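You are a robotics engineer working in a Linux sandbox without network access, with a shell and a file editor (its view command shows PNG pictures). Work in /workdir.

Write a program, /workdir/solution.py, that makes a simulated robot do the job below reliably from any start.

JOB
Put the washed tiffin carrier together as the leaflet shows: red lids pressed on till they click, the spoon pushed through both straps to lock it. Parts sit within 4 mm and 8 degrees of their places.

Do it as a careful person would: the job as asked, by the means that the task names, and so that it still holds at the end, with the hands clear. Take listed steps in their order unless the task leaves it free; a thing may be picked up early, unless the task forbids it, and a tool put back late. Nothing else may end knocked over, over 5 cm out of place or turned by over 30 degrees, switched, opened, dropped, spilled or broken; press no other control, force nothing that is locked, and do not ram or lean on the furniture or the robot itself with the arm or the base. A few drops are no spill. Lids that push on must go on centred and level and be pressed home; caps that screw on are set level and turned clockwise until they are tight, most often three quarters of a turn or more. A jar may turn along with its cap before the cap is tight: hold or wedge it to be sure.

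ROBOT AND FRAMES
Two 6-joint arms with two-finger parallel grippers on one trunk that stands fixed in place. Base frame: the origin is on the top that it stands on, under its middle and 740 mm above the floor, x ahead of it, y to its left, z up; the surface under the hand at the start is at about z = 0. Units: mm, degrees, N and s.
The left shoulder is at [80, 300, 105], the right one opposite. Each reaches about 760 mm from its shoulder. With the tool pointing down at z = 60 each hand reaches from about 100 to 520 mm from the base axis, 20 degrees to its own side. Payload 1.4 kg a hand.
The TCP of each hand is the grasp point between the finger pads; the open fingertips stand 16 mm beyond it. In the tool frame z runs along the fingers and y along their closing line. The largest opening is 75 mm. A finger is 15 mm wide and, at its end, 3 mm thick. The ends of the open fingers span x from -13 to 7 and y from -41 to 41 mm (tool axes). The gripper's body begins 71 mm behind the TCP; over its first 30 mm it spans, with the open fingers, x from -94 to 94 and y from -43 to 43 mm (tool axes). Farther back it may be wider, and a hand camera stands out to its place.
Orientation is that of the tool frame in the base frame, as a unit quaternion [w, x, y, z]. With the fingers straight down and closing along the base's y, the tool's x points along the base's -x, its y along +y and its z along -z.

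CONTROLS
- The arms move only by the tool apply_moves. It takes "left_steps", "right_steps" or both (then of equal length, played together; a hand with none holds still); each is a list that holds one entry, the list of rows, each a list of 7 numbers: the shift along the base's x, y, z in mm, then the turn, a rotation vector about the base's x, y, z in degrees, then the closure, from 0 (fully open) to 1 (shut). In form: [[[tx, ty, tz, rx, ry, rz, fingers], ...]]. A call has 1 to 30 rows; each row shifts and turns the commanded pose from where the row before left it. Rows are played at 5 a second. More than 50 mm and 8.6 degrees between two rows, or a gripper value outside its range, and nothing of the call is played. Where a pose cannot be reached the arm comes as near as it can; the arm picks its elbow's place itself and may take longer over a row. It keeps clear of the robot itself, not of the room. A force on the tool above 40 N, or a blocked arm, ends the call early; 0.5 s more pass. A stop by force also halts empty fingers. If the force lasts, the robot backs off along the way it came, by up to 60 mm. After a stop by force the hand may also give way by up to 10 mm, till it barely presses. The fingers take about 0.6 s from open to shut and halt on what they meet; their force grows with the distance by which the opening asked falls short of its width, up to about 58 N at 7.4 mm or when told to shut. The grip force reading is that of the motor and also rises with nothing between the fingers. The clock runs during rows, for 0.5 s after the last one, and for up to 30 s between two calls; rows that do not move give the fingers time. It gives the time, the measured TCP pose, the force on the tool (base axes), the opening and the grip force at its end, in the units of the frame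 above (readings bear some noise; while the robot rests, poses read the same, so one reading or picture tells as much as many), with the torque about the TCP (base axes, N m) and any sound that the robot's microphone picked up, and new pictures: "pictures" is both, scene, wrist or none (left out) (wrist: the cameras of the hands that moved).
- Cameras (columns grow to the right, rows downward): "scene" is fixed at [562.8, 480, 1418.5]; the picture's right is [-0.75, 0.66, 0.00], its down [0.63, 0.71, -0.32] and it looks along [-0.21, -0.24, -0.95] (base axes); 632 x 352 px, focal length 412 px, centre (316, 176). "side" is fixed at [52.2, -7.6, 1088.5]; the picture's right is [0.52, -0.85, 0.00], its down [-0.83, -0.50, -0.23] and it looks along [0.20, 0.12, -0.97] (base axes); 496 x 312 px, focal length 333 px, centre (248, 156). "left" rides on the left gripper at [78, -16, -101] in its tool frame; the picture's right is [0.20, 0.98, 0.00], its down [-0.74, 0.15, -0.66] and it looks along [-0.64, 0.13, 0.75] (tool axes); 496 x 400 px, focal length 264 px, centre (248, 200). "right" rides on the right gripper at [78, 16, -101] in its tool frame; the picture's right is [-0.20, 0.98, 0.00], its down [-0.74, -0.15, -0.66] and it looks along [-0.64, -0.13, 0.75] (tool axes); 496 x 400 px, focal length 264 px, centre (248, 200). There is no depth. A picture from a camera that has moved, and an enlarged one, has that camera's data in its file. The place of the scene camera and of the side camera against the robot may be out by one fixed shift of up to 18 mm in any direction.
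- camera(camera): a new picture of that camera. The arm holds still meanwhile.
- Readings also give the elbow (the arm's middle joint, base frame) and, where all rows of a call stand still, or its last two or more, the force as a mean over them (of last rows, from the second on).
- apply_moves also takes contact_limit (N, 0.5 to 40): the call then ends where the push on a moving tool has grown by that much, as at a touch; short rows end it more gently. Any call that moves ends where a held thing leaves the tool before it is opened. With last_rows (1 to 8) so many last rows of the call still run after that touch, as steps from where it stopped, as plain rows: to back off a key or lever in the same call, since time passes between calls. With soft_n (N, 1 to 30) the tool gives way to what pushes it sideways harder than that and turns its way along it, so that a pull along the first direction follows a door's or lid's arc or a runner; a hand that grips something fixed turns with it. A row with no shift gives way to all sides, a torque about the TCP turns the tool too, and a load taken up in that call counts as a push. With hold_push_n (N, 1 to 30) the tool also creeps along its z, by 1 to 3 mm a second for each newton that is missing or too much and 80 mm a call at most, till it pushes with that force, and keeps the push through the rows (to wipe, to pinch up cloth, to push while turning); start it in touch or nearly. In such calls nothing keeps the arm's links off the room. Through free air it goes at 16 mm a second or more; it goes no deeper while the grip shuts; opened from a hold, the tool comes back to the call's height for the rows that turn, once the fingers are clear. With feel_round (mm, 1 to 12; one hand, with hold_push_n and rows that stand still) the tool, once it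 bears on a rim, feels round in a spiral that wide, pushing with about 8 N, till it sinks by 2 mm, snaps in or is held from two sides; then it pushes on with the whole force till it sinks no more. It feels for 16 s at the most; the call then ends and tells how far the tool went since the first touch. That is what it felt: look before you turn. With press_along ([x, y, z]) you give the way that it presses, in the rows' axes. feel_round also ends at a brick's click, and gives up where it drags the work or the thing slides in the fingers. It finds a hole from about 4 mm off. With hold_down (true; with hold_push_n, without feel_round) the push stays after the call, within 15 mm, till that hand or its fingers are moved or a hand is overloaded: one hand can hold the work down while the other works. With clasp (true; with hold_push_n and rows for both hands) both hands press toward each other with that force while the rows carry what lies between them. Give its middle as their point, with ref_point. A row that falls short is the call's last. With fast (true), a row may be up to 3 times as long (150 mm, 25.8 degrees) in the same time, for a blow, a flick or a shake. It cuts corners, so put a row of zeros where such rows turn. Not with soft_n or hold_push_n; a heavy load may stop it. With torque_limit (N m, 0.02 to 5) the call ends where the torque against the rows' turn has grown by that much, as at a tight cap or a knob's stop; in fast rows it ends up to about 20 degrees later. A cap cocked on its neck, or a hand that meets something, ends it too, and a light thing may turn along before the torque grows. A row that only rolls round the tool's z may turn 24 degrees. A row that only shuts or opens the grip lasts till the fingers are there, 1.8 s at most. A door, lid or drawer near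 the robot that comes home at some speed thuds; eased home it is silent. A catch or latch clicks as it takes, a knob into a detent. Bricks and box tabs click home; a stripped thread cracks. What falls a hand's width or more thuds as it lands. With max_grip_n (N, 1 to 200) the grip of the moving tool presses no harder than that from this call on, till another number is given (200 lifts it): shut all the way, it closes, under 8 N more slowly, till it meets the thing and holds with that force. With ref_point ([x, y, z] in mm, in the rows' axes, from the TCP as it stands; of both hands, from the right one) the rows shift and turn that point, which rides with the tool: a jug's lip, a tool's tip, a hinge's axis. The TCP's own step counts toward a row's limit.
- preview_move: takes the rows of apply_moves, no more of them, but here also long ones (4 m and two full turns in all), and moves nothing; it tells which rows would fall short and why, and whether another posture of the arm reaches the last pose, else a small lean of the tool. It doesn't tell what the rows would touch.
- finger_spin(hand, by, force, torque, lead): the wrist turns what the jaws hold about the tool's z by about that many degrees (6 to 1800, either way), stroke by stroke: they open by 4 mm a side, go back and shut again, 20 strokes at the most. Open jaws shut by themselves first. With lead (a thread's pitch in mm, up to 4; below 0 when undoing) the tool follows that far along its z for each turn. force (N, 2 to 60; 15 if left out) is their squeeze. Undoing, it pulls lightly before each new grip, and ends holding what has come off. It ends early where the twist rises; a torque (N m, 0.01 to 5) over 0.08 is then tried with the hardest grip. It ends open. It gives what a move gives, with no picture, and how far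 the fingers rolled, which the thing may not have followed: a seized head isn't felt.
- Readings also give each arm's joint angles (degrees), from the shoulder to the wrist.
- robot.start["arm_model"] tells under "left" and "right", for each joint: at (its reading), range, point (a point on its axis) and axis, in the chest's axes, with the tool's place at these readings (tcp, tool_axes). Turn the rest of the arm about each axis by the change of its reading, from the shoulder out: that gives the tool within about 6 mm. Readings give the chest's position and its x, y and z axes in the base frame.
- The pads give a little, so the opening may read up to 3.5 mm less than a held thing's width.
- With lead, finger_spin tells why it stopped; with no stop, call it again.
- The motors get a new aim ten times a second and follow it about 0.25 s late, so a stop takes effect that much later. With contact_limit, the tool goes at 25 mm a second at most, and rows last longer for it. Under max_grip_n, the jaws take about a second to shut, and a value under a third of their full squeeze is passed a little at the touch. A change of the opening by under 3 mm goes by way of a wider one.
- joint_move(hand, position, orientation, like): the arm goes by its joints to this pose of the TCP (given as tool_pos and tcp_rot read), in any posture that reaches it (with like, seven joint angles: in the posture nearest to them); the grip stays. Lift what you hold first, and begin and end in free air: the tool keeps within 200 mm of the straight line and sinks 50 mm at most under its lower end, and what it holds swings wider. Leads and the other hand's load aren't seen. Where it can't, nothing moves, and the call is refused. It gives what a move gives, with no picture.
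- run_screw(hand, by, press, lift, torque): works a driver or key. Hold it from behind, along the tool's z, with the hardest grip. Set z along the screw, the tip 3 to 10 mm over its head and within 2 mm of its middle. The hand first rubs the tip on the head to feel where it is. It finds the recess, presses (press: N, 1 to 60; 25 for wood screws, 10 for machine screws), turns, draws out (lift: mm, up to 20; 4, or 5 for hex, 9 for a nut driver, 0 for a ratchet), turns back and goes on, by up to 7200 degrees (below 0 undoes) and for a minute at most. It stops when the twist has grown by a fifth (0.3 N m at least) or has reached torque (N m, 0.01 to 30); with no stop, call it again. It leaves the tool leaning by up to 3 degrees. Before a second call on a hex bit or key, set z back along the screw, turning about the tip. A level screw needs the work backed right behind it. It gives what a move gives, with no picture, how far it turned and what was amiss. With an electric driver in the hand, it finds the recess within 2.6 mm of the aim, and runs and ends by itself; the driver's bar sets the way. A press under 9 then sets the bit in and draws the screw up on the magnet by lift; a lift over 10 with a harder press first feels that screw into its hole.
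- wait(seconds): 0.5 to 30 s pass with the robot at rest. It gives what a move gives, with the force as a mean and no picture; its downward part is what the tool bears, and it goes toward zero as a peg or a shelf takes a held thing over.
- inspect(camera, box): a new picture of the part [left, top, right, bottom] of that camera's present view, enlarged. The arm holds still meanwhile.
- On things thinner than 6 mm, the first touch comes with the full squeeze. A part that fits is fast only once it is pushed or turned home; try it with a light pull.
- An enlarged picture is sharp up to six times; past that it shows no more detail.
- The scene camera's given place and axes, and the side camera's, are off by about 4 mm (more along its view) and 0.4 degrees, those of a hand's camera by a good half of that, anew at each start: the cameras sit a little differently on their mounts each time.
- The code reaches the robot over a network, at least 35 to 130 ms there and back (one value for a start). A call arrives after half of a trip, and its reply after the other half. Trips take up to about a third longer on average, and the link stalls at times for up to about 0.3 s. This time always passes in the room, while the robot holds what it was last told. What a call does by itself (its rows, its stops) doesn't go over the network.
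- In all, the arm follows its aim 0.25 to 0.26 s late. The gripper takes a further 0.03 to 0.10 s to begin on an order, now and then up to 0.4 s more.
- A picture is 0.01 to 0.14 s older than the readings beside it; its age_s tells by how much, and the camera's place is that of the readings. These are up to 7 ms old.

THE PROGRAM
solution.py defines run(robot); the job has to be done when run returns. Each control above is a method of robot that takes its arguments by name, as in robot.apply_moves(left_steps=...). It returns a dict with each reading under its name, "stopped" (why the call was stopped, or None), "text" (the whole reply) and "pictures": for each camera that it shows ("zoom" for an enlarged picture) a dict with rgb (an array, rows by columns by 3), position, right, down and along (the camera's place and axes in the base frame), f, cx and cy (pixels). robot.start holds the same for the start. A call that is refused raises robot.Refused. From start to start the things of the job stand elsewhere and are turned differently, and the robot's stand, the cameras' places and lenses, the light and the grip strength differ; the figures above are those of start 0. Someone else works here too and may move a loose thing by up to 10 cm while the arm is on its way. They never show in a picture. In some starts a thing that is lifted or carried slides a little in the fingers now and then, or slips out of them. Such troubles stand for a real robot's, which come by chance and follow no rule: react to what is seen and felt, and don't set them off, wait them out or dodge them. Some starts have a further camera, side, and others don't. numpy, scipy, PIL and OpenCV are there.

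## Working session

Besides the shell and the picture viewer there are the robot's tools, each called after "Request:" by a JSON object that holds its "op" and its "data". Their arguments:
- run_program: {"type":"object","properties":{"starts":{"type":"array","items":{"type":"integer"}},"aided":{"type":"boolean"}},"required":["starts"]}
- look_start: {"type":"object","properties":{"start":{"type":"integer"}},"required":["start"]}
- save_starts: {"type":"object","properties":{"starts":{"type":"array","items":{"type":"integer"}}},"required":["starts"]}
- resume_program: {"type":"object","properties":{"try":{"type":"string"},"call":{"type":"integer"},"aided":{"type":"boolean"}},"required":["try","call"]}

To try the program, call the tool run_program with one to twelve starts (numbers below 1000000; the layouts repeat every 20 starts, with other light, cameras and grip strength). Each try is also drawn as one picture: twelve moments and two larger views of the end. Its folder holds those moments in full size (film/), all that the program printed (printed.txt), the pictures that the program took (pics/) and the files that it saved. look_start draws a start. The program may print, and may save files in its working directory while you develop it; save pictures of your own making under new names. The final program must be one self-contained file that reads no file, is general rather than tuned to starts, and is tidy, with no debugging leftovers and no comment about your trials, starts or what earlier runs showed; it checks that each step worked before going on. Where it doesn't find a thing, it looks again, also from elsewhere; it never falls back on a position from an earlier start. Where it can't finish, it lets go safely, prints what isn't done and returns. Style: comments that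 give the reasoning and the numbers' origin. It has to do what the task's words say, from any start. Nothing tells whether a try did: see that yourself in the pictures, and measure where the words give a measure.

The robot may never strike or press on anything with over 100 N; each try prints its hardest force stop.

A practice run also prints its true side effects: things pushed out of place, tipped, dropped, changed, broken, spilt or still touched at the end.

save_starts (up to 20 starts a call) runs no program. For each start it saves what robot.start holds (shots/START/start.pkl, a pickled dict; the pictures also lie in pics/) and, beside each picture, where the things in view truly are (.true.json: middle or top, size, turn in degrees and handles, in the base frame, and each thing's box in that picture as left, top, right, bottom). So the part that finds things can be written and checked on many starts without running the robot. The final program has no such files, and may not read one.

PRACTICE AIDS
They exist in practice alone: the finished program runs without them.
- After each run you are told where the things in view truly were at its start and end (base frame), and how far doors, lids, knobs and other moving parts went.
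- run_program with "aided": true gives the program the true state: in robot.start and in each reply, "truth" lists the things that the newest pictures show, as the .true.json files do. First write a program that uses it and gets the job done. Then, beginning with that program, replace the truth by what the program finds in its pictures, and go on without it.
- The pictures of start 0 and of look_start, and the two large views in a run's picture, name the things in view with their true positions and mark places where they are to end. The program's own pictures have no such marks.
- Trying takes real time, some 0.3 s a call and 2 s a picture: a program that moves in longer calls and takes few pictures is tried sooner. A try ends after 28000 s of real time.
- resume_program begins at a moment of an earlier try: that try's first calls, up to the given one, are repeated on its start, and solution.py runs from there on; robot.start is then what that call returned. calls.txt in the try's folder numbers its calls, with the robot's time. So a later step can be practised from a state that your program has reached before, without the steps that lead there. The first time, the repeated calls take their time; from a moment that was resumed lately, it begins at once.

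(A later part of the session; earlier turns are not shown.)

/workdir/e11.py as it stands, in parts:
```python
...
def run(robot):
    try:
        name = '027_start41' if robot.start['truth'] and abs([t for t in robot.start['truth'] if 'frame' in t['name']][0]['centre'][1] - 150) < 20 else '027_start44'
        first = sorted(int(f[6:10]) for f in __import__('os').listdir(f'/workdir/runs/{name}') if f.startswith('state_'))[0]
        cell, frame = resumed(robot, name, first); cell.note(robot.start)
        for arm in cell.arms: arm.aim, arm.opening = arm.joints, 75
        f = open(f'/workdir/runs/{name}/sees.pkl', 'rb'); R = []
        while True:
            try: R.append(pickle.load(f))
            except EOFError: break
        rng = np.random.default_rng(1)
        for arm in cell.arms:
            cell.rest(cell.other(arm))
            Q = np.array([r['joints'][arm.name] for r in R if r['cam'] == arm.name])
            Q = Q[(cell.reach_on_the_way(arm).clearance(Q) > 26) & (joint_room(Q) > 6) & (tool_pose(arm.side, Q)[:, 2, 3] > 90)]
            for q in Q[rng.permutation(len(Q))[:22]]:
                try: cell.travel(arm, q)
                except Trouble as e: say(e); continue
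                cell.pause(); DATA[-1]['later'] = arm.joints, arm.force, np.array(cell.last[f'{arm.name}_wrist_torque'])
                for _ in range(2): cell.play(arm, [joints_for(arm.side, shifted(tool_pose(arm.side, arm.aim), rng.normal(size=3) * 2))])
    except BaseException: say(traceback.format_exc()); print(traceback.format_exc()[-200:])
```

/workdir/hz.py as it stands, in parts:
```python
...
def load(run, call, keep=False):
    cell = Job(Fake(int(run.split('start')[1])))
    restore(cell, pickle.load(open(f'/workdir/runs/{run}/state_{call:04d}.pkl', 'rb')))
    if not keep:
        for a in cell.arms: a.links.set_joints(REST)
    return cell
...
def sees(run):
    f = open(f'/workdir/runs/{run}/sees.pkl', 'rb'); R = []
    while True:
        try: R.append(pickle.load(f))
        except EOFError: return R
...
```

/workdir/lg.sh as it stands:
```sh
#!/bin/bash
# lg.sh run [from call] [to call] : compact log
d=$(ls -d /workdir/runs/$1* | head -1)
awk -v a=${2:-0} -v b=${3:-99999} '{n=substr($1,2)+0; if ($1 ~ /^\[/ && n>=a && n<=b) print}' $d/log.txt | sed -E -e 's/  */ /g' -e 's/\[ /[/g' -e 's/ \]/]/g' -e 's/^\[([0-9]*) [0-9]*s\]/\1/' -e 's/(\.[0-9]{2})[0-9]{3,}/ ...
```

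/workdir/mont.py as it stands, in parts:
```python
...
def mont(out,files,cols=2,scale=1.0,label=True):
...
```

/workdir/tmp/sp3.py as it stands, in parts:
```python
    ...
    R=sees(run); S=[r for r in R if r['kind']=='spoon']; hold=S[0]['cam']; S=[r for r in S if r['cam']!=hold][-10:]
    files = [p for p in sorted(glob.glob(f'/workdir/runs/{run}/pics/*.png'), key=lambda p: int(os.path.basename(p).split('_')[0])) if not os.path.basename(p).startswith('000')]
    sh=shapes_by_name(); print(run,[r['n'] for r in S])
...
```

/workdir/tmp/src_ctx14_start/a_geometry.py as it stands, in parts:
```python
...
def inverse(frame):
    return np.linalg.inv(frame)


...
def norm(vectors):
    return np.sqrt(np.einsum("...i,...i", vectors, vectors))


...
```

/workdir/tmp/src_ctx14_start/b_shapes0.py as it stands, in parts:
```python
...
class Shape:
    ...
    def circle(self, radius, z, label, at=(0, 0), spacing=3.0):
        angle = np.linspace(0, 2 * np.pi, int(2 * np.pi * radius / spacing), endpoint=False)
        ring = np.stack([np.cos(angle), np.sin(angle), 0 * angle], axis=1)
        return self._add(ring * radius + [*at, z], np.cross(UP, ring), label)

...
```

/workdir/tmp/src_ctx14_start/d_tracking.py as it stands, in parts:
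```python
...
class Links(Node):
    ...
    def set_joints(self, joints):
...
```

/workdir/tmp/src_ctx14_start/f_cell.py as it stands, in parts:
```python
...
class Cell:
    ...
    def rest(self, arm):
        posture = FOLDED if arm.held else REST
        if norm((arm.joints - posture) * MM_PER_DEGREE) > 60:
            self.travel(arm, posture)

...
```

```bash
cd /workdir; W=130 ./lg.sh 032_start76 1152 1172 | grep -v "see.*\(knobbed\|frame\)" | cut -c1-150; S=1.3 C=3 python3 vs.py 032_start76 1160 1164 1166 1159 1163 1165; sed -n 1,60p src/b_shapes1.py; sed -n 95,175p src/b_shapes1.py
```

```text
1152 see 1152 spoon: OK 0.76/1/202 0.81/4/197 [-0.1 -0.1 -0.2 -0.1 -0. 0.1] sd [0.5 0.1 0.4]
1152 see 1152 handle: OK 0.64/2/80 [0. 0.3 0.1 -0. 0. -0.2] sd [0.5 0.4 0.3]
1153 see 1153 handle: OK 0.80/2/345 0.81/1/344 [0.1 -0. 0.1 0. -0.1 -0.] sd [0.1 0.4 0.2]
1153 see 1153 spoon: OK 0.88/3/108 [0.1 -0.3 0.3 0.4 -0.2 -0.1] sd [0.5 0.5 0.4]
1154 glide l z=170.0 miss [0. -0.2 0.3] 0.3 F [2. 0. 2.] 
1155 glide l z=170.0 miss [0.1 -0.4 -0.1] 0.1 F [-1. 1. -2.] 
1156 glide l z=170.0 miss [0.2 -0.7 1.1] 0.2 F [-3. 4. -4.] 
1157 glide l z=170.0 miss [-0.1 -2.4 1.7] 0.6 F [-3. 4. -2.] 
1159 see 1159 spoon: OK 0.82/1/202 0.82/0/202 [-0.1 -0.1 0. -0.2 0.1 0.1] sd [0.4 0.1 0.4]
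1159 see 1159 handle: OK 0.69/1/70 [-0.1 0.9 0.4 -0.1 0.1 -0.2] sd [0.7 0.9 0.8]
1160 see 1160 handle: OK 0.83/2/340 0.84/0/340 [-0.2 -0.2 0.1 0. -0.1 -0.1] sd [0.4 0.5 0.2]
1160 see 1160 spoon: OK 0.87/0/113 [0.1 -0.1 0.1 0.2 0. -0.] sd [0.6 0.4 0.4]
1160 enter 156.2 0 False [153.46 1.95 5.94 0.12] [153.46 -0.47 1.89 -5.89 -0.75 0.08]
1161 glide l z=170.0 miss [-0.2 -8.2 7.5] 2.5 F [-2. 6. -2.] 
1163 see 1163 spoon: OK 0.78/9/185 [-0.1 -0.4 0.8 0. 0.3 0.1] sd [0.4 0.1 0.4]
1163 see 1163 handle: NO 0.48/8/75 [-0. -1.5 0.7 0. 0.1 0.2] sd [0.5 0.6 0.6]
1164 see 1164 handle: OK 0.38/18/343 0.66/7/355 [-7.2 -3.5 0.2 0. 0.1 2.5] sd [0.1 0.3 0.1]
1164 see 1164 spoon: NO 0.82/30/122 [0.4 -0.6 2.4 -0.3 0.9 0.1] sd [0.6 0.5 0.5]
1165 glide l z=170.0 miss [-2.1 0.3 -0.6] 0.4 F [2. -1. 2.] 
1166 glide l z=170.0 miss [-3.7 0.3 -0.9] 0.6 F [2. -0. 1.] 
1166 TROUBLE the spoon sticks on its way in
1167 glide l z=201.5 miss [-2.9 1.5 0.8] 0.7 F [-2. 1. -4.] 
1169 glide r z=274.9 miss [-0.1 -0.5 0.] 0.3 F [0. -4. -4.] 
1170 glide r z=294.9 miss [-1.6 -1.6 -0.5] 0.4 F [-1. -2. -5.] 
1170 PLACE left spoon
1172 see 1172 spoon: OK 0.89/2/203 [-0. -0.2 0.2 -0.1 0.1 -0.] sd [0.4 0.1 0.3]

# ======================================================================================
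# The parts, the room and the hand. All measures are in mm and were taken from close-up
# pictures. A part's origin is the middle of its foot, and its x runs along the strap line.
# ======================================================================================

BOTH = (-1, 1)
STRAP_IN, STRAP_OUT, STRAP_TOP = 65.3, 68.0, 184.0
WINDOW_LOW, WINDOW_HIGH = 167.0, 173.0
TIN_RADIUS, TIN_INSIDE = 60.0, 57.4
TIN_FOOT, TIN_FLOOR = 5.0, 4.0  # the narrow foot that nests in the tier below; the floor's level
WELL_TIN, DEEP_TIN = 48.0, 57.0  # heights
WELL = 29.5  # the two wells lie this far to either side of the strap line
POT_HEIGHT, POT_LID_HEIGHT, POT_LID_SKIRT = 30.0, 10.5, 7.0
DIVIDER_HEIGHT, GROOVE_TOP = 28.0, 30.0
TRAY_FLOOR, TRAY_RIM, SPOON_REST = 4.0, 10.0, 11.0


def frame_shape():
    shape = Shape(Tube(59.9, 0, 7.5), Tube(58.6, 3.8, 7.5, floor=True))
    shape.circle(60.3, 7.7, "ring").circle(58.3, 7.7, "ring").circle(60.3, 0, "ring")
    for end in BOTH:
        xs = (end * STRAP_IN, end * STRAP_OUT)
        for x in xs:
            shape.line((x, -10, 4), (x, -10, 176), (x, -5, STRAP_TOP), (x, 5, STRAP_TOP), (x, 10, 176), (x, 10, 4),
                       label="strap")
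            shape.line(*[(x, y, z) for y, z in ((-6, WINDOW_LOW), (6, WINDOW_LOW), (6, WINDOW_HIGH),
                                                (-6, WINDOW_HIGH), (-6, WINDOW_LOW))], label="window", spacing=1.5)
        for side in BOTH:
            shape.line((end * 60, side * 10, 4), (end * STRAP_OUT, side * 10, 4), label="foot", spacing=1.5)
        shape.box(xs, (-10, 10), (0, WINDOW_LOW)).box(xs, (-10, -6), (166, 174)).box(xs, (6, 10), (166, 174))
        tip = np.vstack([corners(xs, (-10, 10), (WINDOW_HIGH, 176)), corners(xs, (-5, 5), [STRAP_TOP])])
        shape.solid(Hull(tip, -0.15))
    return shape


def tin_shape(height):
    """A tin with a pair of prongs on either side, which ride down the straps."""
    shape = Shape(Tube(TIN_RADIUS - 0.4, TIN_FOOT + 0.2, height - 0.15, floor=False),
                  Tube(TIN_INSIDE + 0.3, TIN_FLOOR - 0.5, height - 0.15, floor=True))
    shape.circle(TIN_RADIUS, height, "rim").circle(TIN_INSIDE, height, "rim")
    shape.circle(55.2, 2.5, "floor", spacing=6).circle(TIN_RADIUS, TIN_FOOT, "wall", spacing=6)
    shape.flank((0, 0, TIN_FOOT + 1), (0, 0, height - 1), TIN_RADIUS, "wall")
    for end, side in itertools.product(BOTH, BOTH):
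        shape.block((end * 58.7, end * 73), (side * 12.3, side * 14.7), (height - 14, height - 6), "prong", 2)
    return shape


def well_tin_shape():
    shape = tin_shape(WELL_TIN)
    for side in BOTH:
        shape.circle(24.7, 5.5, "inner", (0, side * WELL), 4).circle(26.5, 5.5, "inner", (0, side * WELL), 4)
    return shape


def deep_tin_shape():
    """Each groove is two cheeks with a stop between them; the long divider's lie on the strap line."""
    shape = tin_shape(DEEP_TIN)
    for yaw, mouth in ((0, 46), (90, 40), (180, 46), (270, 40)):
        groove = Shape().box((mouth + 7.2, 57), (-2.2, 2.2), (TIN_FLOOR, GROOVE_TOP))
        shape.line(*[(x, side * 1.5, z) for x, z in outline], label="rim", spacing=2)
        shape.box((side * 2.1, side * half), (-1.5, 1.5), (0, top))
    return shape


def handle_shape():
    shape = Shape(Placed(Tube(7.7, -46, 46, floor=True, roof=True), pose((0, 0, 48), (0, 90, 0))))
    shape.flank((-46, 0, 48), (46, 0, 48), 8, "bar").block((-75.5, 75.5), (-16, 16), (0, 4), "plate", shortest=5)
    for end in BOTH:
        slot = [(63.7, -11.3), (70, -11.3), (70, 11.3), (63.7, 11.3), (63.7, -11.3)]
        shape.line(*[(end * x, y, 4) for x, y in slot], label="slot", spacing=2)
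        shape.include(Shape().circle(8, 0, "bar", spacing=2), pose((end * 46, 0, 48), (0, 90, 0)))
        for side in BOTH:
            leg = [(end * 50, side * 13, 4), (end * 50, side * 13, 19), (end * 44, side * 2, 44)]
            for a, b in zip(leg, leg[1:]):
                shape.flank(a, b, 2, "leg", 5).solid(Rod(a, b, 1.6))
    return shape


SPOON_TIP, SPOON_NECK, SPOON_BOWL = -100.5, 50.0, 80.5  # along the spoon; its weight lies short of the neck
SHAFT = 2.0  # its thickness


def spoon_shape():
    """The spoon's x runs along the middle of its shaft, from the tip to the bowl."""
    shape, edge = Shape(), [(SPOON_TIP, 0), (SPOON_TIP, 2), (-96.5, 4.5), (15, 4.5), (61, 3)]
    for side, face in itertools.product(BOTH, BOTH):
        shape.line(*[(x, side * y, face * SHAFT / 2) for x, y in edge], label="shaft")
    shape.solid(Hull([(x, side * y, face * SHAFT / 2) for x, y in edge for side in BOTH for face in BOTH], -0.15))
    angles = np.linspace(0, 2 * np.pi, 37)
    ring = np.column_stack([19.6 * np.cos(angles), 13.25 * np.sin(angles), 0 * angles])
    shape.line(*(ring + (SPOON_BOWL, 0, 2)), label="bowl").oval((SPOON_BOWL, 0, -0.5), (20.3, 13.3, 3.6), "bowl")
    levels = [size * ring[::2] + (SPOON_BOWL, 0, z) for size, z in ((0.98, 1.7), (0.96, -1.4), (0.5, -3.4))]
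    return shape.solid(Hull(np.vstack(levels)))


def finger_shape(side):
    """One finger, with y = 0 at its pad: a flat fin that is straight on the camera's side."""
    sections = [(16, -5, 3), (-14, -34, 8), (-37, -62, 17.5), (-44, -94, 20.5), (-56, -94, 25.5), (-72, -94, 25.5)]
    rings = [corners((7, far), (0, side * thickness), [z]) for z, far, thickness in sections]
    return Shape(*[Hull(np.vstack(rings[a:b])) for a, b in ((0, 2), (1, 3), (2, 6))])


def finger_edges(opening, side):
    """What a hand's own camera sees of its fingers; the two differ a little at their roots."""
    shape = Shape()
    outer = {-1: [(6, 25.3, -55.9), (6.1, 25.2, -64)], 1: [(5.6, 23.6, -50.8), (4.6, 24.6, -71)]}
    inner = [(5, 0, 12.9), (-5.1, 0, 12.8), (-20, 0.2, -4), (-36.7, 1.4, -22), (-49.4, 2.3, -36)]
    for finger in BOTH:
        for edge in ([(6, 0, 12.9), (6, 2.7, 12.9), (6.2, 7.5, -14.1)] + outer[finger], inner):
            shape.line(*[(x, side * finger * (opening / 2 + y), z) for x, y, z in edge], label="finger")
    return shape


def camera_mount(side):
    """The hand camera's pose in the tool's axes, as the robot's description gives it."""
    axes = [[0.2031 * side, -0.7384, -0.6431], [0.9792, 0.1534 * side, 0.133 * side], [0, -0.6567, 0.7542]]
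    return pose((78, -16.3 * side, -101), Rotation.from_matrix(axes).as_matrix())


RAIL = Hull(corners((-94, 12), (-43, 43), (-86, -66)))


def palm_shape(side):
    """The rail, the motors and the camera on its stalk."""
    camera = (84, -16 * side, -110)
    shape = Shape(RAIL).box((-94, -73), (-30, 30), (-100, -82))
    return shape.solid(Rod((-44, 0, -110), (-44, 0, -166), 35), Rod((-20, 0, -114), camera, 6), Rod(camera, camera, 17))


def holder_shape():
    """The two cheeks between which a divider stands."""
    return Shape().box((-20, 20), (1.8, 6), (0, 11)).box((-20, 20), (-6, -1.8), (0, 11))


def rests_shape():
    """The two blocks on which the spoon lies, in the spoon's axes."""
    zs = (-SPOON_REST, -SHAFT / 2)
    return Shape().box((-63, -57), (-15, 15), zs).box((52, 58), (-15, 15), zs)
```

View /workdir/tmp/a.png

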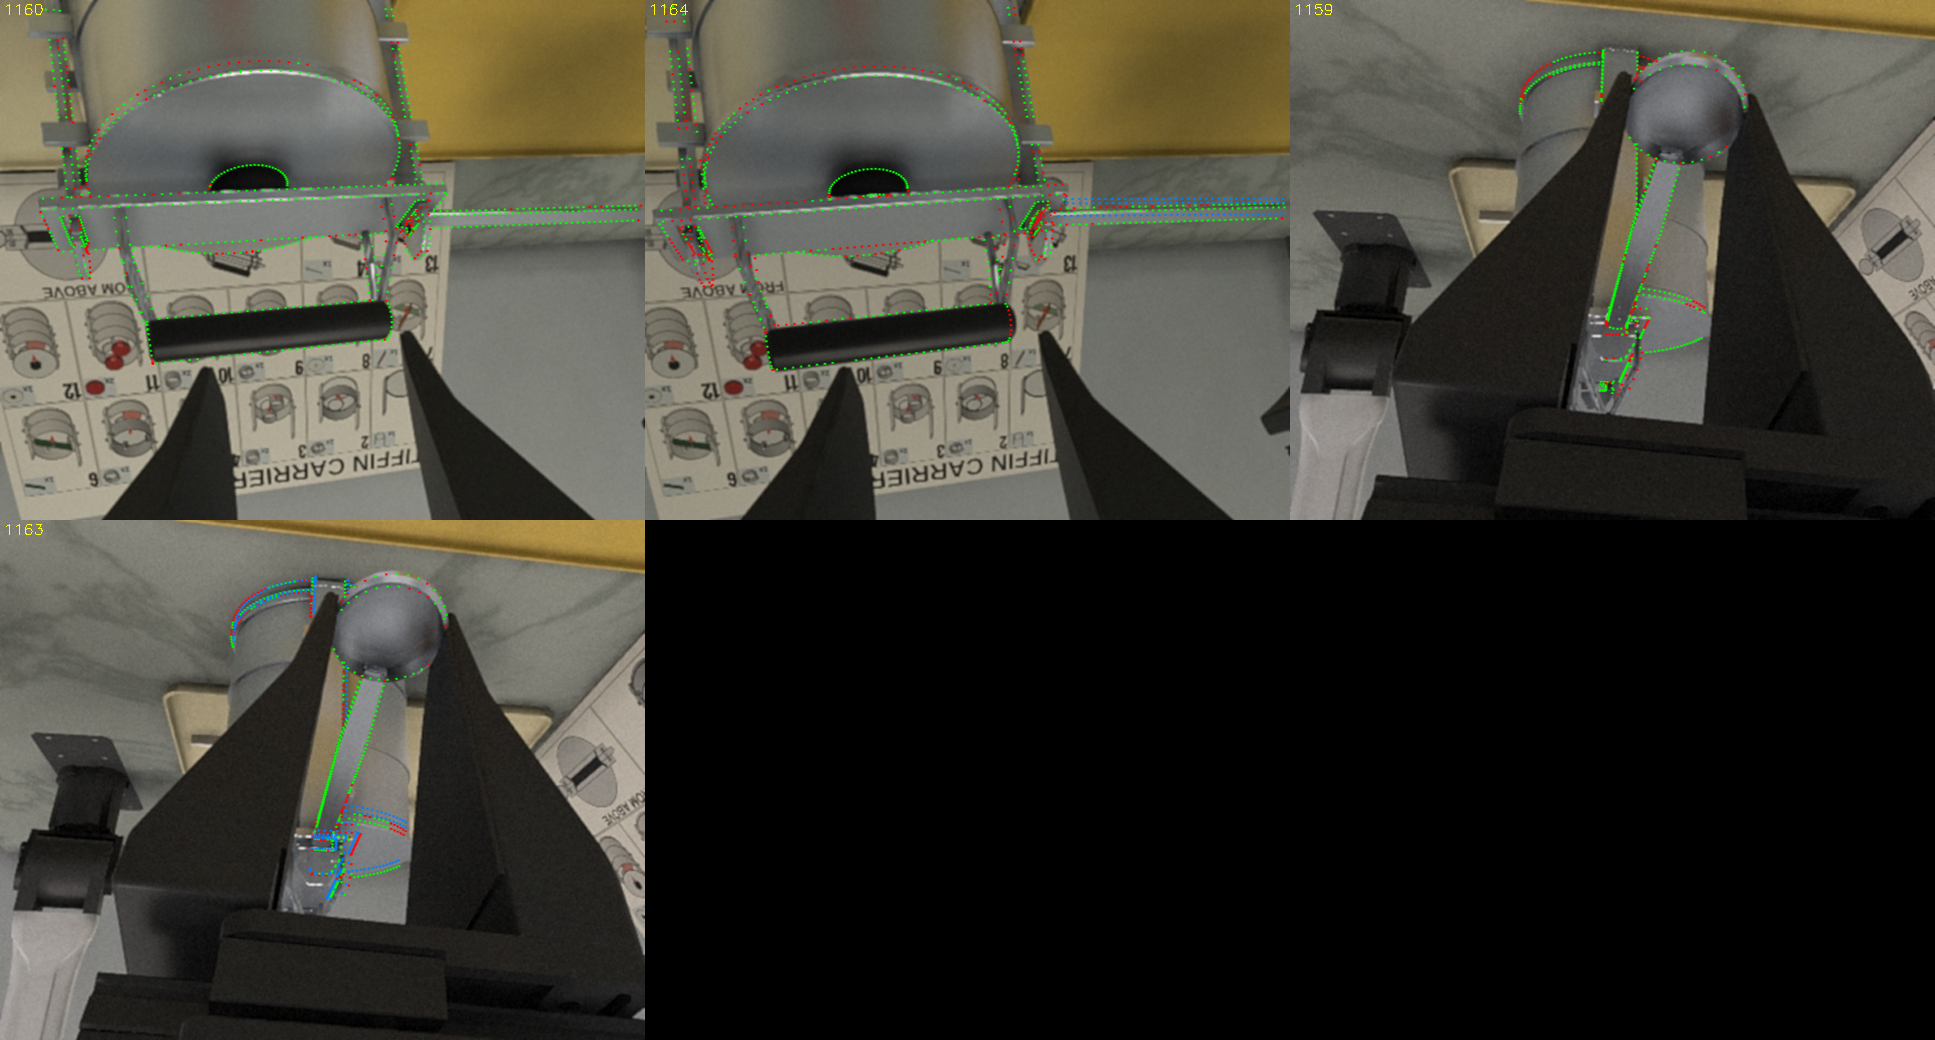

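```bash
cd /workdir; for a in "76 1011 1047" "76 1067 1096" "79 1094 1108" "70 1206 1222"; do set -- $a; echo "== $1"; W=130 ./lg.sh 032_start$1 $2 $3 | grep -v "see.*\(knobbed\|frame\|spoon\)" | cut -c1-150; done
```

```text
== 76
1011 see 1011 handle: OK 0.80/2/337 0.80/0/337 [-0.8 0. 0. 0. 0.1 -0.1] sd [0.5 0.6 0.5]
1012 glide l z=170.0 miss [-0.5 -2.2 2.5] 0.8 F [-3. 1. -2.] 
1013 glide l z=170.0 miss [0.4 -1.7 2.4] 0.8 F [-2. 3. -2.] 
1014 glide l z=170.0 miss [0.4 -1.7 2.3] 0.8 F [-1. 3. -3.] 
1015 glide l z=170.0 miss [-0. -1.6 1.3] 0.5 F [-2. 4. -2.] 
1016 glide l z=170.0 miss [-0.3 -1.5 1.1] 0.5 F [2. 3. 2.] 
1017 glide l z=170.0 miss [-0.1 -1.3 1.4] 0.7 F [2. 4. 1.] 
1018 glide l z=170.0 miss [-0.9 -2.3 1.7] 0.7 F [-2. 5. -3.] 
1019 glide l z=170.0 miss [0.5 -2. 1.2] 0.6 F [2. 4. 2.] 
1020 glide l z=170.0 miss [1. -0.7 1.2] 0.4 F [2. 4. 2.] 
1021 glide l z=170.0 miss [-0.3 -0.9 0.6] 0.5 F [-3. 4. -3.] 
1024 see 1024 handle: OK 0.55/1/332 0.76/4/355 [-8.1 -0.6 -0.1 0. 0.1 -0.] sd [0.7 0.7 0.5]
1024 enter 156.2 0 False [160.43 3.4 5.97 0.76] [160.43 -3.06 1.48 -5.84 -1.26 -0.83]
1025 glide l z=170.0 miss [-0.6 3.3 -4.9] 1.4 F [1. -1. 2.] 
1028 see 1028 handle: OK 0.78/2/348 0.77/0/348 [-0.2 -0. 0. 0. 0. -0.] sd [0.1 0.4 0.2]
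1029 glide l z=170.0 miss [0.1 3.9 -4.1] 1.3 F [1. 0. 2.] 
1030 glide l z=170.0 miss [0.7 3.2 -2.7] 0.9 F [3. 1. 2.] 
1031 glide l z=170.0 miss [-0.4 1.5 -1.5] 0.5 F [2. -0. 2.] 
1032 glide l z=170.0 miss [0.3 1. -0.8] 0.4 F [3. -1. 1.] 
1033 glide l z=170.0 miss [-0.5 0.4 -0.7] 0.5 F [-2. -0. -1.] 
1034 glide l z=170.0 miss [-0.5 0.4 -0.7] 0.5 F [-1. -0. -1.] 
1035 glide l z=170.0 miss [-0.7 -0.9 -0.3] 0.3 F [-2. 0. -3.] 
1036 glide l z=170.0 miss [0.5 0.5 0.2] 0.4 F [-2. 1. -3.] 
1037 glide l z=170.0 miss [0.3 -0.9 1.7] 0.2 F [-3. 3. -3.] 
1038 glide l z=170.0 miss [0.4 -2.1 2.1] 1.0 F [-2. 3. -2.] 
1041 see 1041 handle: OK 0.77/8/341 0.78/4/341 [-0.2 -0.3 0.1 0. 0.2 0.3] sd [0.4 0.5 0.2]
1041 enter 156.2 1 False [153.9 2.2 6.5 0.92] [153.9 -0.54 2.14 -6.45 -0.83 -0.96]
1042 glide l z=170.0 miss [-1.2 -4.7 3.] 1.4 F [-2. 5. -2.] 
1045 see 1045 handle: OK 0.57/8/331 0.77/8/348 [-11.1 -0.8 0. -0. 0. -1.6] sd [0.5 0.6 0.5]
1046 glide l z=170.0 miss [-4.3 2.4 -1.7] 1.0 F [2. -2. 2.] 
1047 glide l z=170.0 miss [-3.4 2.3 -1.7] 0.6 F [2. -2. 2.] 
1047 TROUBLE the spoon sticks on its way in
== 76
1067 see 1067 handle: OK 0.79/3/341 0.81/0/341 [-0.2 -0.1 0.2 0. -0. 0.1] sd [0.1 0.4 0.2]
1068 glide l z=170.0 miss [-1.6 0.5 -0.9] 0.3 F [-1. -0. 0.] 
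1069 glide l z=170.0 miss [-1.9 -0.4 -1.] 0.2 F [1. -1. 1.] 
1070 glide l z=170.0 miss [-0.2 0. 0.3] 0.2 F [3. -0. 1.] 
1071 glide l z=170.0 miss [1.1 0.4 0.4] 0.4 F [-1. 1. -1.] 
1072 glide l z=170.0 miss [1.4 -0.7 0.5] 0.5 F [-1. 2. -2.] 
1073 glide l z=170.0 miss [-0.4 -1.2 -0.] 0.1 F [3. 0. 2.] 
1074 glide l z=170.0 miss [-0.9 -2.6 2.2] 0.7 F [-3. 1. -2.] 
1077 see 1077 handle: OK 0.59/22/333 0.69/1/335 [-1.3 -1.2 0.1 -0.1 0. 4.] sd [0.4 0.5 0.2]
1077 enter 156.2 0 False [155.37 8.6 5.98 2.89] [155.37 -8.54 1.02 -5.95 -0.61 -2.93]
1078 glide l z=170.0 miss [0. -0. -0.2] 0.3 F [3. 0. 2.] 
1081 see 1081 handle: OK 0.59/11/338 0.81/1/348 [0.6 0.9 0. 0. -0. -3.4] sd [0.1 0.3 0.2]
1082 glide l z=170.0 miss [-0.5 0.1 0.8] 0.8 F [-3. -0. -3.] 
1083 glide l z=170.0 miss [-0.2 0.1 0.2] 0.1 F [-4. -1. -3.] 
1084 glide l z=170.0 miss [1.1 0.4 0.2] 0.3 F [1. 1. -2.] 
1085 glide l z=170.0 miss [1.4 0.4 0.5] 0.2 F [1. 2. 2.] 
1086 glide l z=170.0 miss [0.7 -1.1 0.8] 0.3 F [-3. 2. -3.] 
1087 glide l z=170.0 miss [0. -2.7 2.1] 0.8 F [-2. 4. -3.] 
1090 see 1090 handle: OK 0.73/12/334 0.76/4/333 [0. -0.3 0.1 -0. 0.2 0.7] sd [0.4 0.5 0.1]
1090 enter 156.2 1 False [154.06 2.04 6. 0.08] [154.06 -0.44 1.99 -5.89 -1.12 -0.13]
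1091 glide l z=170.0 miss [0. -4.8 4.6] 1.7 F [-2. 5. -2.] 
1094 see 1094 handle: OK 0.54/2/330 0.76/7/351 [-10.6 0.5 -0.1 0. -0. -0.6] sd [0.1 0.3 0.1]
1095 glide l z=170.0 miss [-2.9 1.2 -3.] 1.1 F [3. -1. 3.] 
1096 glide l z=170.0 miss [-0.3 1.8 -1.8] 0.8 F [3. -2. 2.] 
1096 TROUBLE the spoon sticks on its way in
== 79
1094 see 1094 handle: OK 0.77/1/308 0.79/0/307 [-0.2 0.5 0.1 0.1 -0.1 -0.1] sd [1. 1. 1.]
1095 glide l z=170.0 miss [-0.4 -0.2 0.8] 0.5 F [2. -1. 2.] 
1096 glide l z=170.0 miss [0. 1.2 -1.2] 0.5 F [-3. 1. -4.] 
1097 glide l z=170.0 miss [0.5 0.7 -0.1] 0.4 F [4. 2. 2.] 
1098 glide l z=170.0 miss [-0.3 1. -0.3] 0.4 F [-3. 1. -3.] 
1099 glide l z=170.0 miss [-0.3 -0.4 0.2] 0.5 F [-4. 1. -3.] 
1101 see 1101 handle: NO 0.86/31/49 [0.2 1.3 -0. -0. 0. 1.9] sd [0.7 0.4 0.3]
1102 see 1102 handle: OK 0.78/1/305 0.78/1/305 [-0.1 -0.1 0.1 0.2 0. -0.1] sd [0.4 0.6 0.1]
1102 enter 156.2 0 False [152.14 1.65 5.66 0.23] [152.14 -0.1 1.65 -5.66 -0.01 0.23]
1103 glide l z=170.0 miss [-1. -7.2 6.] 1.8 F [0. 4. 2.] 
1105 see 1105 handle: OK 0.63/16/62 [-0.3 -0.7 0.5 0. 0. 0.7] sd [0.5 0.3 0.3]
1106 see 1106 handle: NO 0.43/1/309 0.54/10/343 [-3.2 -0.3 0. -0. 0.3 12.2] sd [0.1 0.4 0.1]
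1107 glide l z=170.1 miss [0.1 2.4 -0.9] 0.5 F [2. -1. 2.] 
1108 glide l z=170.1 miss [-0.1 0.8 -1.2] 0.4 F [3. -0. 2.] 
1108 TROUBLE the spoon sticks on its way in
== 70
1206 see 1206 handle: OK 0.71/0/368 0.71/0/365 [0. 0.1 0.1 0.1 0. -0.] sd [0.3 0.5 0.2]
1207 glide r z=169.8 miss [1. -0.3 0.7] 0.2 F [4. 0. 3.] 
1208 glide r z=169.8 miss [1.2 0.1 0.9] 0.2 F [1. -0. 1.] 
1209 glide r z=169.8 miss [-0.3 -0. -0.5] 0.2 F [-3. -1. -3.] 
1210 glide r z=169.8 miss [1.7 0.2 -0.1] 0.3 F [-4. -2. -3.] 
1211 glide r z=169.8 miss [-2.6 -0. -0.7] 0.2 F [-4. -2. -3.] 
1212 glide r z=169.8 miss [-0.4 0.3 1.9] 0.7 F [4. -1. 3.] 
1213 glide r z=169.8 miss [-0.6 2. 2.] 0.6 F [4. -1. 2.] 
1215 see 1215 handle: OK 0.80/2/168 0.80/2/167 [0.1 0.7 0.9 0. -0.2 0.1] sd [0.7 0.9 0.8]
1216 see 1216 handle: OK 0.73/1/358 0.73/1/357 [-0.1 0.2 0.3 0.1 -0.2 0.] sd [1.3 1.4 1.4]
1216 enter 156.2 0 False [154.01 0.3 0.55 0.22] [154.01 0.13 -0.27 -0.5 -0.23 -0.22]
1217 glide r z=169.8 miss [-1. 6.5 6.6] 1.9 F [-4. -6. -3.] 
1219 see 1219 handle: OK 0.68/9/167 0.79/8/172 [-0.1 -0.8 -1.3 -0.1 0.1 -0.3] sd [0.6 0.7 0.7]
1220 see 1220 handle: NO 0.34/0/365 0.51/9/366 [1.2 -1.7 0. -0. -0.1 -11.5] sd [0.3 0.5 0.1]
1221 glide r z=169.8 miss [-2.6 -2.8 -3.3] 1.0 F [4. 2. 1.] 
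1222 glide r z=169.8 miss [-1.8 -1.9 -2.8] 0.7 F [4. 2. 2.] 
1222 TROUBLE the spoon sticks on its way in
```

```bash
cd /workdir; cat > crop.py <<'E'
# crop.py run n:x:y:r ... raw enlarged crops (top row raw, bottom row with fits) -> tmp/a.png
import sys,glob,pickle,cv2,numpy as np,os
from mont import mont
cache={}
def get(run):
    if run not in cache:
        d=glob.glob(f'/workdir/runs/{run}*')[0]; f=open(d+'/sees.pkl','rb'); R=[]
        while True:
            try: R.append(pickle.load(f))
            except EOFError: break
        files=[p for p in sorted(glob.glob(d+'/pics/*.png'),key=lambda p:int(os.path.basename(p).split('_')[0])) if not os.path.basename(p).startswith('000')]
        cache[run]=R,files
    return cache[run]
raw,fit=[],[]
for a in sys.argv[1:]:
    if ':' not in a: R,files=get(a); continue
    n,*rest=a.split(':'); n=int(n); rs=[r for r in R if r['n']==n]
    if len(rest)==3: x,y,rad=map(int,rest)
    else:
        rad=int(rest[0]); sp=[r for r in rs if 'spoon' in str(r.get('name',r.get('kind','')))][0]
        px=sp['pixels']; others=[r for r in rs if r is not sp and r['pixels'] is not None]
        c=np.vstack([r['pixels'] for r in others]).mean(0); x,y=px[np.argmin(np.linalg.norm(px-c,axis=1))].astype(int)
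    im=cv2.imread(files[rs[0]['pic']-1]); im=cv2.copyMakeBorder(im,rad,rad,rad,rad,0)[y:y+2*rad,x:x+2*rad]; s=420/(2*rad)
    im=cv2.resize(im,(420,420),interpolation=cv2.INTER_CUBIC); im=np.clip(255*(im/255.)**0.8,0,255).astype(np.uint8); cv2.putText(im,str(n),(3,14),0,.5,(0,255,255)); raw.append(im.copy())
    for r in rs:
        if r['pixels'] is not None:
            for p,m in zip(r['pixels']-(x-rad,y-rad),r['matched']): cv2.circle(im,tuple((((p+.5)*s-.5)*16).round().astype(int).tolist()),24,(0,255,0) if m>.5 else (0,0,255),-1,cv2.LINE_AA,4)
    fit.append(im)
if os.path.exists('/workdir/tmp/a.png'): os.remove('/workdir/tmp/a.png')
mont('/workdir/tmp/a.png',raw+fit,len(raw))
E
cat src/z_debug.py | sed -n 1,93p; python3 crop.py 032_start76 1159:250:255:40 1160:325:165:40 1163:262:240:40 1164:310:165:40
```

```text
# ---------------- development only ----------------
import resource, pickle, time, sys, traceback
np.set_printoptions(suppress=True, linewidth=200, precision=2)
LOG = open('log.txt', 'w'); STATE = dict(n=0, t=0.0, pic=0)
def say(*a): print(f"[{STATE['n']} {STATE['t']:.0f}s]", *a, file=LOG, flush=True)
class Spy:
    def __init__(s, r): s.r = r; s.start = r.start; s.Refused = r.Refused; s.truth = r.start.get('truth')
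    def __getattr__(s, name):
        def call(**k):
            STATE['n'] += 1; reply = getattr(s.r, name)(**k); STATE['t'] = reply.get('time_s', STATE['t'])
            if reply.get('truth'): s.truth = reply['truth']
            odd = {a: b for a, b in reply.items() if b is not None and not (a.startswith(('left_', 'right_', 'chest')) or a in ('text', 'time_s', 'pictures', 'truth') or 'joints allow' in a or 'times; it' in a or a in ('taken', 'head pan, tilt', 'stops so far'))}
            if odd: say('  reply', str(odd)[:300])
            return reply
        return call
_snap = Cell.snap
def snap(self, name, box=None):
    p = _snap(self, name, box); p.n = STATE['n']; p.name = name; STATE['pic'] += 1; p.pic = STATE['pic']; return p
Cell.snap = snap
_see = Cell.see
def see(self, picture, camera, part, *a, **k):
    guess = self.belief.relative(part, camera)[0]; doubt = self.belief.doubt(part, camera); blockers = self.blockers(camera, part); before = part.local
    t = time.process_time(); global fit_pose; fits = []; plain = fit_pose
    def spy(*a, **k): f = plain(*a, **k); fits.append(f); return f
    fit_pose = spy
    try: fit = _see(self, picture, camera, part, *a, **k)
    finally: fit_pose = plain
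    f = fit or max((f for f in fits if f), key=lambda f: f.score, default=None); n = getattr(picture, 'n', 0)
    say(f"  see {n} {part.kind.name}:", 'OK' if fit else 'NO', *[f and f"{f.support:.2f}/{f.surprise:.0f}/{f.count}" for f in fits], f and step_between(guess, f.in_camera).round(1), 'sd', np.sqrt(np.diag(doubt))[:3].round(1))
    STATE.setdefault('sees', []).append(dict(n=n, pic=getattr(picture, 'pic', 0), cam=getattr(picture, 'name', None), joints={a.name: a.joints for a in self.arms}, part=self.parts.index(part) if part in self.parts else -1, pose=part.pose, info=f and f.information, kind=part.kind.name, guess=guess, doubt=doubt, found=f and f.in_camera, ok=bool(fit), f=picture.f, centre=picture.centre, blockers=[(describe(s), T) for s, T in blockers], guessed=Outline(picture, part.shape, guess, blockers).pixels.astype(np.float32), pixels=f and Outline(picture, part.shape, f.in_camera, blockers).pixels.astype(np.float32), matched=f and f.matched))
    with open('sees.pkl', 'ab') as out: pickle.dump(STATE['sees'].pop(), out)
    return fit
Cell.see = see
def shapes_by_name():
    d = {k: v.shape for k, v in globals().items() if isinstance(v, Kind)}
    d.update({f'F{s}': FINGERS[s] for s in BOTH}); d.update({f'P{s}': PALMS[s] for s in BOTH}); d['RAIL'] = RAIL; return d
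def describe(s):
    if isinstance(s, Placed): return next((k for k, v in shapes_by_name().items() if v is s.inner), None), s.frame
    return ('rod', s.a, s.b, s.radius) if isinstance(s, Rod) else (None, None)
_glide = Cell.glide
def glide(self, arm, tool, point=(0, 0, 0), *a, **k):
    r = _glide(self, arm, tool, point, *a, **k); s, t = arm.miss(tool, point)
    say(f"    glide {arm.name[0]} z={carry(tool, point)[2]:.1f} miss", s.round(1), round(norm(t), 1), 'F', arm.force.round(0), r or ''); return r
Cell.glide = glide
def show_truth(cell, part):
    for x in cell.robot.truth or ():
        if norm(np.array(x['centre'][:2]) - part.place[:2]) < 12 and abs(x['foot_top_z'][0] - part.place[2]) < 8: say('   truth', x['name'], x['centre'], x['yaw'], x['tilt'], x['foot_top_z'], 'belief', part.place, round(yaw_of(part.pose), 1))
def traced(cls, name):
    plain = getattr(cls, name)
    def call(self, arm, *a, **k):
        save_state(self)
        say(name.upper(), arm.name, getattr(getattr(a[0], 'kind', None), 'name', '') if a else ''); part = arm.held
        r = plain(self, arm, *a, **k)
        if name == 'place': show_truth(self, part)
        if name == 'pick': say('   width', arm.width)
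        return r
    setattr(cls, name, call)
for _n in ('pick', 'place'): traced(Handling, _n)
def save_state(cell):
    with open(f'state_{STATE["n"]:04d}.pkl', 'wb') as out: pickle.dump(dump(cell), out)
def dump(cell):
    nodes = cell.belief.nodes; ix = lambda n: None if n is None else nodes.index(n)
    return dict(cov=cell.belief.covariance, nodes=[(type(n).__name__, getattr(getattr(n, 'kind', None), 'name', None), ix(n.parent), n.local, getattr(n, 'errors', None), getattr(n, 'home', None)) for n in nodes],
                parts=[ix(p) for p in cell.parts], trays=[ix(p) for p in cell.trays], missing=[ix(p) for p in cell.missing], room=cell.room.local,
                arms=[(a.aim, a.sag, a.opening, ix(a.held)) for a in cell.arms], joints=[a.joints for a in cell.arms], widths=[a.width for a in cell.arms],
                confirmed=[ix(p) for p in cell.parts if p.confirmed], lenses={k: (v.f, v.centre, v.frame, v.rgb.shape) for k, v in cell.lenses.items()})
def restore(cell, d):
    kinds = {v.name: v for v in globals().values() if isinstance(v, Kind)}; nodes = cell.belief.nodes
    while len(nodes) > sum(n[1] is None for n in d['nodes']): nodes.pop(); cell.posts.pop('side'); cell.lenses.pop('side')
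    while len(nodes) < len(d['nodes']) and d['nodes'][len(nodes)][1] is None: cell.posts['side'] = cell.belief.add(Node(None, np.eye(4)), *np.zeros(6))
    n = nodes[-1].slot.stop; cell.belief.covariance = cell.belief.covariance[:n, :n]
    cell.everything = [cell.belief.add(Part(kinds[k], None, np.eye(4)), *np.zeros(6)) for _, k, *_ in d['nodes'][len(nodes):]]
    for n, (_, _, parent, local, errors, home) in zip(nodes, d['nodes']):
        if errors is not None: n.errors, n.home = errors, home; n.set_joints(n.joints)
        else: n.parent, n.local = None if parent is None else nodes[parent], local
    cell.belief.covariance = d['cov']; cell.parts, cell.trays, cell.missing = ([nodes[k] for k in d[key]] for key in ('parts', 'trays', 'missing')); cell.room = Part(ROOM, cell.trays[0], d['room'])
    for a, (aim, sag, opening, held) in zip(cell.arms, d['arms']): a.aim, a.sag, a.opening, a.held = aim, sag, opening, None if held is None else nodes[held]
    for a, q, w in zip(cell.arms, d.get('joints', ()), d.get('widths', ())): a.links.set_joints(q); a.width = w
    for k in d.get('confirmed', d['parts']): nodes[k].confirmed = True
    for k, (f, c, T, shape) in d.get('lenses', {}).items(): cell.lenses[k] = Picture(dict(rgb=np.zeros(shape, np.uint8), f=f, cx=c[0] + .5, cy=c[1] + .5, position=T[:3, 3], right=T[:3, 0], down=T[:3, 1], along=T[:3, 2]))
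_put = Job.put
def put(self, seat):
    for part in self.parts if STATE.get('resumed') else ():
        if part.kind is seat.kind and part.parent is seat.base and norm(part.place - seat.pose[:3, 3]) < 18: seat.part = part; return part
    save_state(self); say('PUT', seat.kind.name, 'cpu', round(time.process_time()), 'MB', resource.getrusage(0).ru_maxrss // 1024); return _put(self, seat)
Job.put = put
def resumed(robot, run, call):
    class Start:
        start = pickle.load(open(f'/workdir/shots/{int(run.split("start")[1]) % 20}/start.pkl', 'rb'))
    cell = Job(Start); restore(cell, pickle.load(open(f'/workdir/runs/{run}/state_{call:04d}.pkl', 'rb')))
    cell.robot = Spy(robot); STATE.update(n=call, resumed=True)
    return cell, next(p for p in cell.parts if p.kind is FRAME)
```

View /workdir/tmp/a.png

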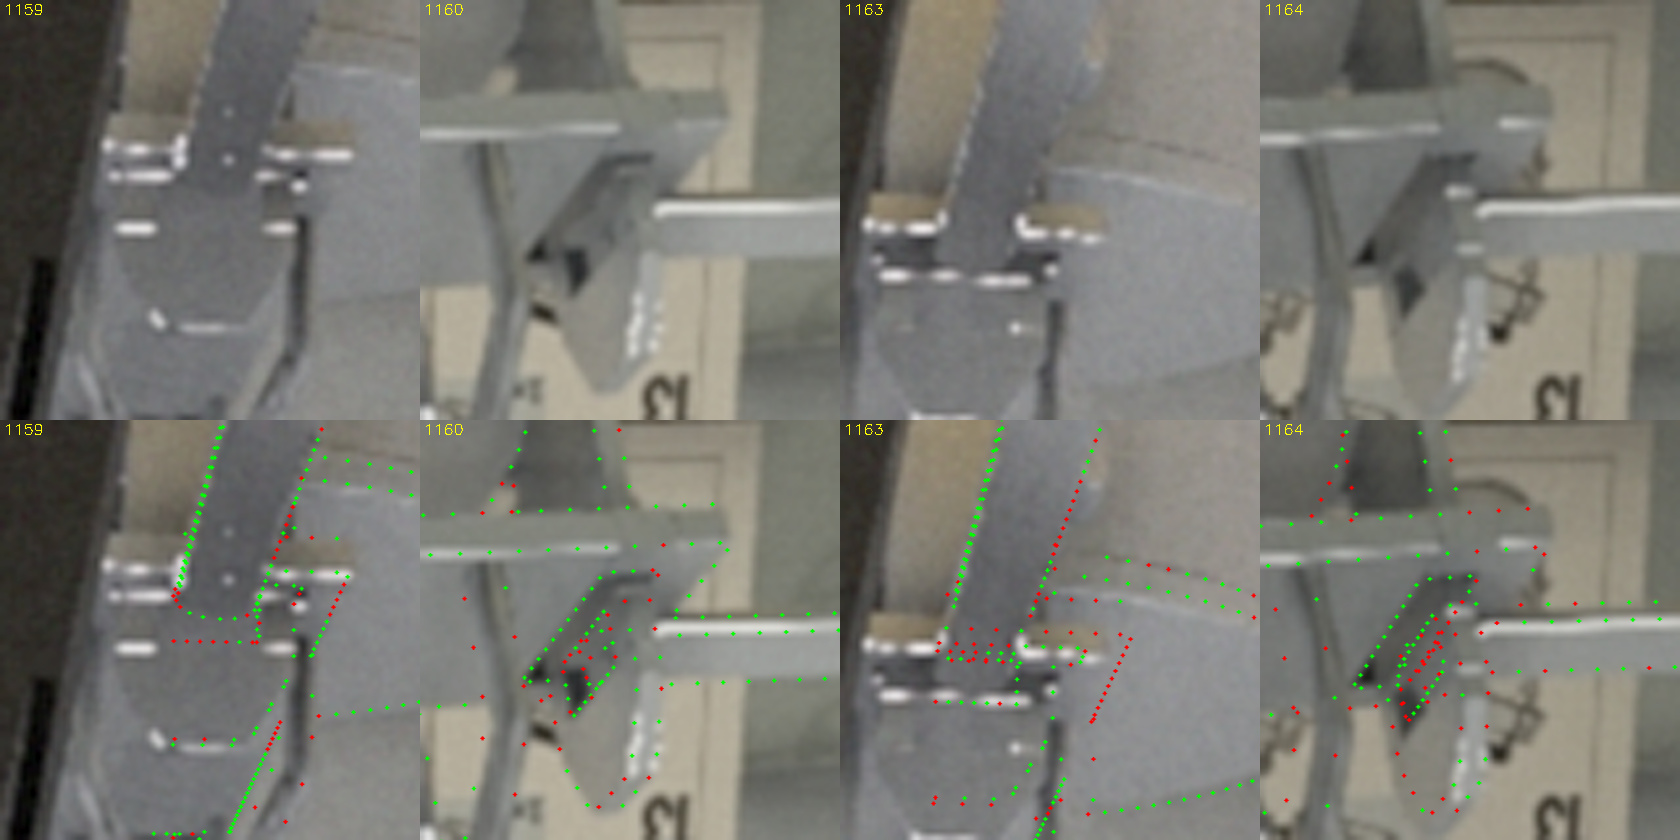

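```bash
cd /workdir; cat hz.py | head -40; ls runs | tail -30 | tr '\n' ' '; ls runs/032_start73/film runs/032_start73/pics | tail -5; head -c 600 runs/032_start73/printed.txt; tail -3 runs/032_start73/calls.txt | cut -c1-200; find runs/032_start73 -name "*.json" | grep -v pics/ | head
```

```text
# offline harness: from hz import *; cell = load('017_start0', 435)
import glob, pickle, os
_cwd = os.getcwd(); os.makedirs('/workdir/tmp/h', exist_ok=True); os.chdir('/workdir/tmp/h')
exec(''.join(open(f).read() for f in sorted(glob.glob('/workdir/src/[a-z]_*.py'))), globals())
os.chdir(_cwd)
def say(*a): print(*a)
class Fake:
    Refused = Exception; truth = None
    def __init__(s, n): s.start = pickle.load(open(f'/workdir/shots/{n % 20}/start.pkl', 'rb'))
def load(run, call, keep=False):
    cell = Job(Fake(int(run.split('start')[1])))
    restore(cell, pickle.load(open(f'/workdir/runs/{run}/state_{call:04d}.pkl', 'rb')))
    if not keep:
        for a in cell.arms: a.links.set_joints(REST)
    return cell
def part_of(cell, kind, k=0): return [p for p in cell.parts if p.kind is kind][k]
def sees(run):
    f = open(f'/workdir/runs/{run}/sees.pkl', 'rb'); R = []
    while True:
        try: R.append(pickle.load(f))
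        except EOFError: return R
def goto(cell, run, n, R={}):
    """set the arms as at picture n; returns picture, arm"""
    R[run] = R.get(run) or sees(run); r = next(r for r in R[run] if r['n'] == n)
    files = [p for p in sorted(glob.glob(f'/workdir/runs/{run}/pics/*.png'), key=lambda p: int(os.path.basename(p).split('_')[0])) if not os.path.basename(p).startswith('000')]
    for a in cell.arms:
        moved = norm((r['joints'][a.name] - a.joints) * MM_PER_DEGREE)
        if moved > 1.5: a.links.set_joints(r["joints"][a.name]); cell.belief.fade(a.tool, np.exp(-(moved + 20) / 300), WOBBLE * np.interp(180 - lean_of(a.links.pose), (35, 60), (1, 3.5)))
        a.links.set_joints(r['joints'][a.name])
    p = Picture(dict(rgb=cv2.imread(files[r['pic'] - 1])[..., ::-1], f=r['f'], cx=r['centre'][0] + .5, cy=r['centre'][1] + .5, position=(0, 0, 0), right=(1, 0, 0), down=(0, 1, 0), along=(0, 0, 1))); p.n = n
    return p, next(a for a in cell.arms if a.name == r['cam'])
def draw(cell, p, arm, parts, box=None, s=4, g=1.0):
    x0, y0, x1, y1 = box or (0, 0, p.width, p.height)
    im = cv2.resize(p.rgb[y0:y1, x0:x1, ::-1], None, fx=s, fy=s, interpolation=cv2.INTER_CUBIC); im = (255 * (im / 255.) ** g).astype(np.uint8)
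    for k, part in enumerate(parts):
        for q in Outline(p, part.shape, cell.belief.relative(part, arm.camera)[0], cell.blockers(arm.camera, part)).pixels:
            cv2.circle(im, tuple((((q + .5 - (x0, y0)) * s - .5) * 16).round().astype(int).tolist()), 14, [(0, 255, 0), (255, 128, 0), (0, 0, 255), (255, 0, 255), (0, 255, 255)][k % 5], -1, cv2.LINE_AA, 4)
    return im
def show(ims, c=2):
    from mont import mont
027_start50 027_start52 027_start54 027_start56 027_start59 028_start41 029_start41 029_start44 030_start60 030_start61 030_start62 030_start63 030_start64 030_start65 030_start66 030_start67 030_start68 030_start69 031_start0 031_start4 032_start70 032_start71 032_start72 032_start73 032_start74 032_start75 032_start76 032_start77 032_start78 032_start79 991_left.png
995_left.json
995_left.png
998_left.json
998_left.png
The tiffin carrier is put together and locked.
1312 1584.0 s wait
1313 1584.0 s camera
1314 1589.0 s apply_moves
```

```bash
cd /workdir; cat > tmp/sp.py <<'E'
from hz import *
true=dict(zip(range(70,80),(13,14,11,8,13,12,13,13,13,14)))
for s,t in true.items():
    run=f'032_start{s}'; R=sees(run)
    last=max(int(p[-8:-4]) for p in glob.glob(f'runs/{run}/state_*.pkl')); cell=load(run,last,True)
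    arm=next(a for a in cell.arms if a.held)
    R=[r for r in R if r['n']>last]; sp=[r for r in R if r['kind']=='spoon']
    w=[r for r in sp if r['cam']!=arm.name]; end=w[-1]; 
    def tool(r): arm.links.set_joints(r['joints'][arm.name]); return arm.links.pose
    axis=end['pose'][:3,0]; te=tool(end); loc=inverse(te)@end['pose']
    out=[]
    for r in sp:
        if r['n']>end['n']: break
        base=[q for q in R if q['kind']=='handle' and q['n']<=r['n']]
        if not base: continue
        d=(r['pose'][:3,3]-base[-1]['pose'][:3,3])@axis
        tr=t+((tool(r)@loc)[:3,3]-end['pose'][:3,3])@axis
        if r['cam']!=arm.name: out.append(f"{tr-12.3:.0f}:{d-tr:+.1f}")
    print(s,arm.name,' '.join(out[-14:]))
E
python3 -c "import sys; sys.path.insert(0,'.'); exec(open('tmp/sp.py').read())"
```

```text
70 right 181:-2.6 163:-2.0 155:-2.1 136:-1.9 119:-1.8 101:-1.9 82:+1.8 61:+1.2 43:+1.0 26:+1.0 26:+1.0 20:+0.6 9:+0.2 1:+0.2
71 right 177:+0.1 159:+0.6 153:+0.6 137:+1.2 121:+1.3 104:+1.6 89:+1.2 72:+2.3 57:+3.5 39:+3.1 23:+1.5 23:+1.1 18:+0.2 2:+0.5
72 right 165:-3.9 158:-4.3 142:-4.1 124:-3.9 109:-3.8 93:-3.4 77:-2.7 61:+0.6 42:+1.3 27:+2.5 27:+2.5 18:+2.0 8:+1.4 -1:+1.1
73 right 166:-5.9 158:-5.3 141:-5.0 126:-4.6 109:-4.3 93:-4.0 78:-2.7 61:-0.9 44:-3.0 30:-0.3 30:+5.7 14:+5.9 4:+5.3 -4:+5.1
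74 right 177:+1.0 158:-0.7 152:-0.1 135:-0.0 116:+0.7 98:+0.4 80:+0.4 62:-0.4 44:-0.7 27:-0.5 27:-0.2 20:-0.9 11:-0.6 1:-0.5
75 right 178:-1.7 162:-1.3 155:-1.9 136:-2.2 120:-1.7 100:-1.3 83:+2.0 61:+2.5 42:+0.6 27:+0.8 27:+2.0 19:+1.6 9:+1.3 -0:+1.4
76 left 179:-1.3 161:-1.3 155:-1.9 135:-1.8 119:-1.8 101:-1.3 81:-0.2 63:+0.2 42:+0.7 27:+0.2 27:+1.4 19:+0.8 9:-0.3 1:+0.1
77 right 153:-3.1 136:-2.2 117:-1.9 100:-1.6 80:-0.6 61:-0.8 43:-0.9 25:-1.2 25:-1.2 23:-0.2 26:-1.5 20:-1.1 9:-0.6 1:-1.4
78 right 162:-2.5 155:-2.1 140:-1.3 123:-0.8 106:-0.8 89:-0.1 75:+0.3 57:+0.4 42:+0.5 27:-0.0 27:-0.3 20:+0.0 10:+0.1 1:-0.1
79 left 180:-3.9 163:-4.2 156:-4.0 138:-3.8 119:-2.8 101:-2.1 82:+0.5 61:+1.4 44:+1.4 25:-3.2 25:-3.8 23:-3.3 13:-2.8 2:-2.5
```

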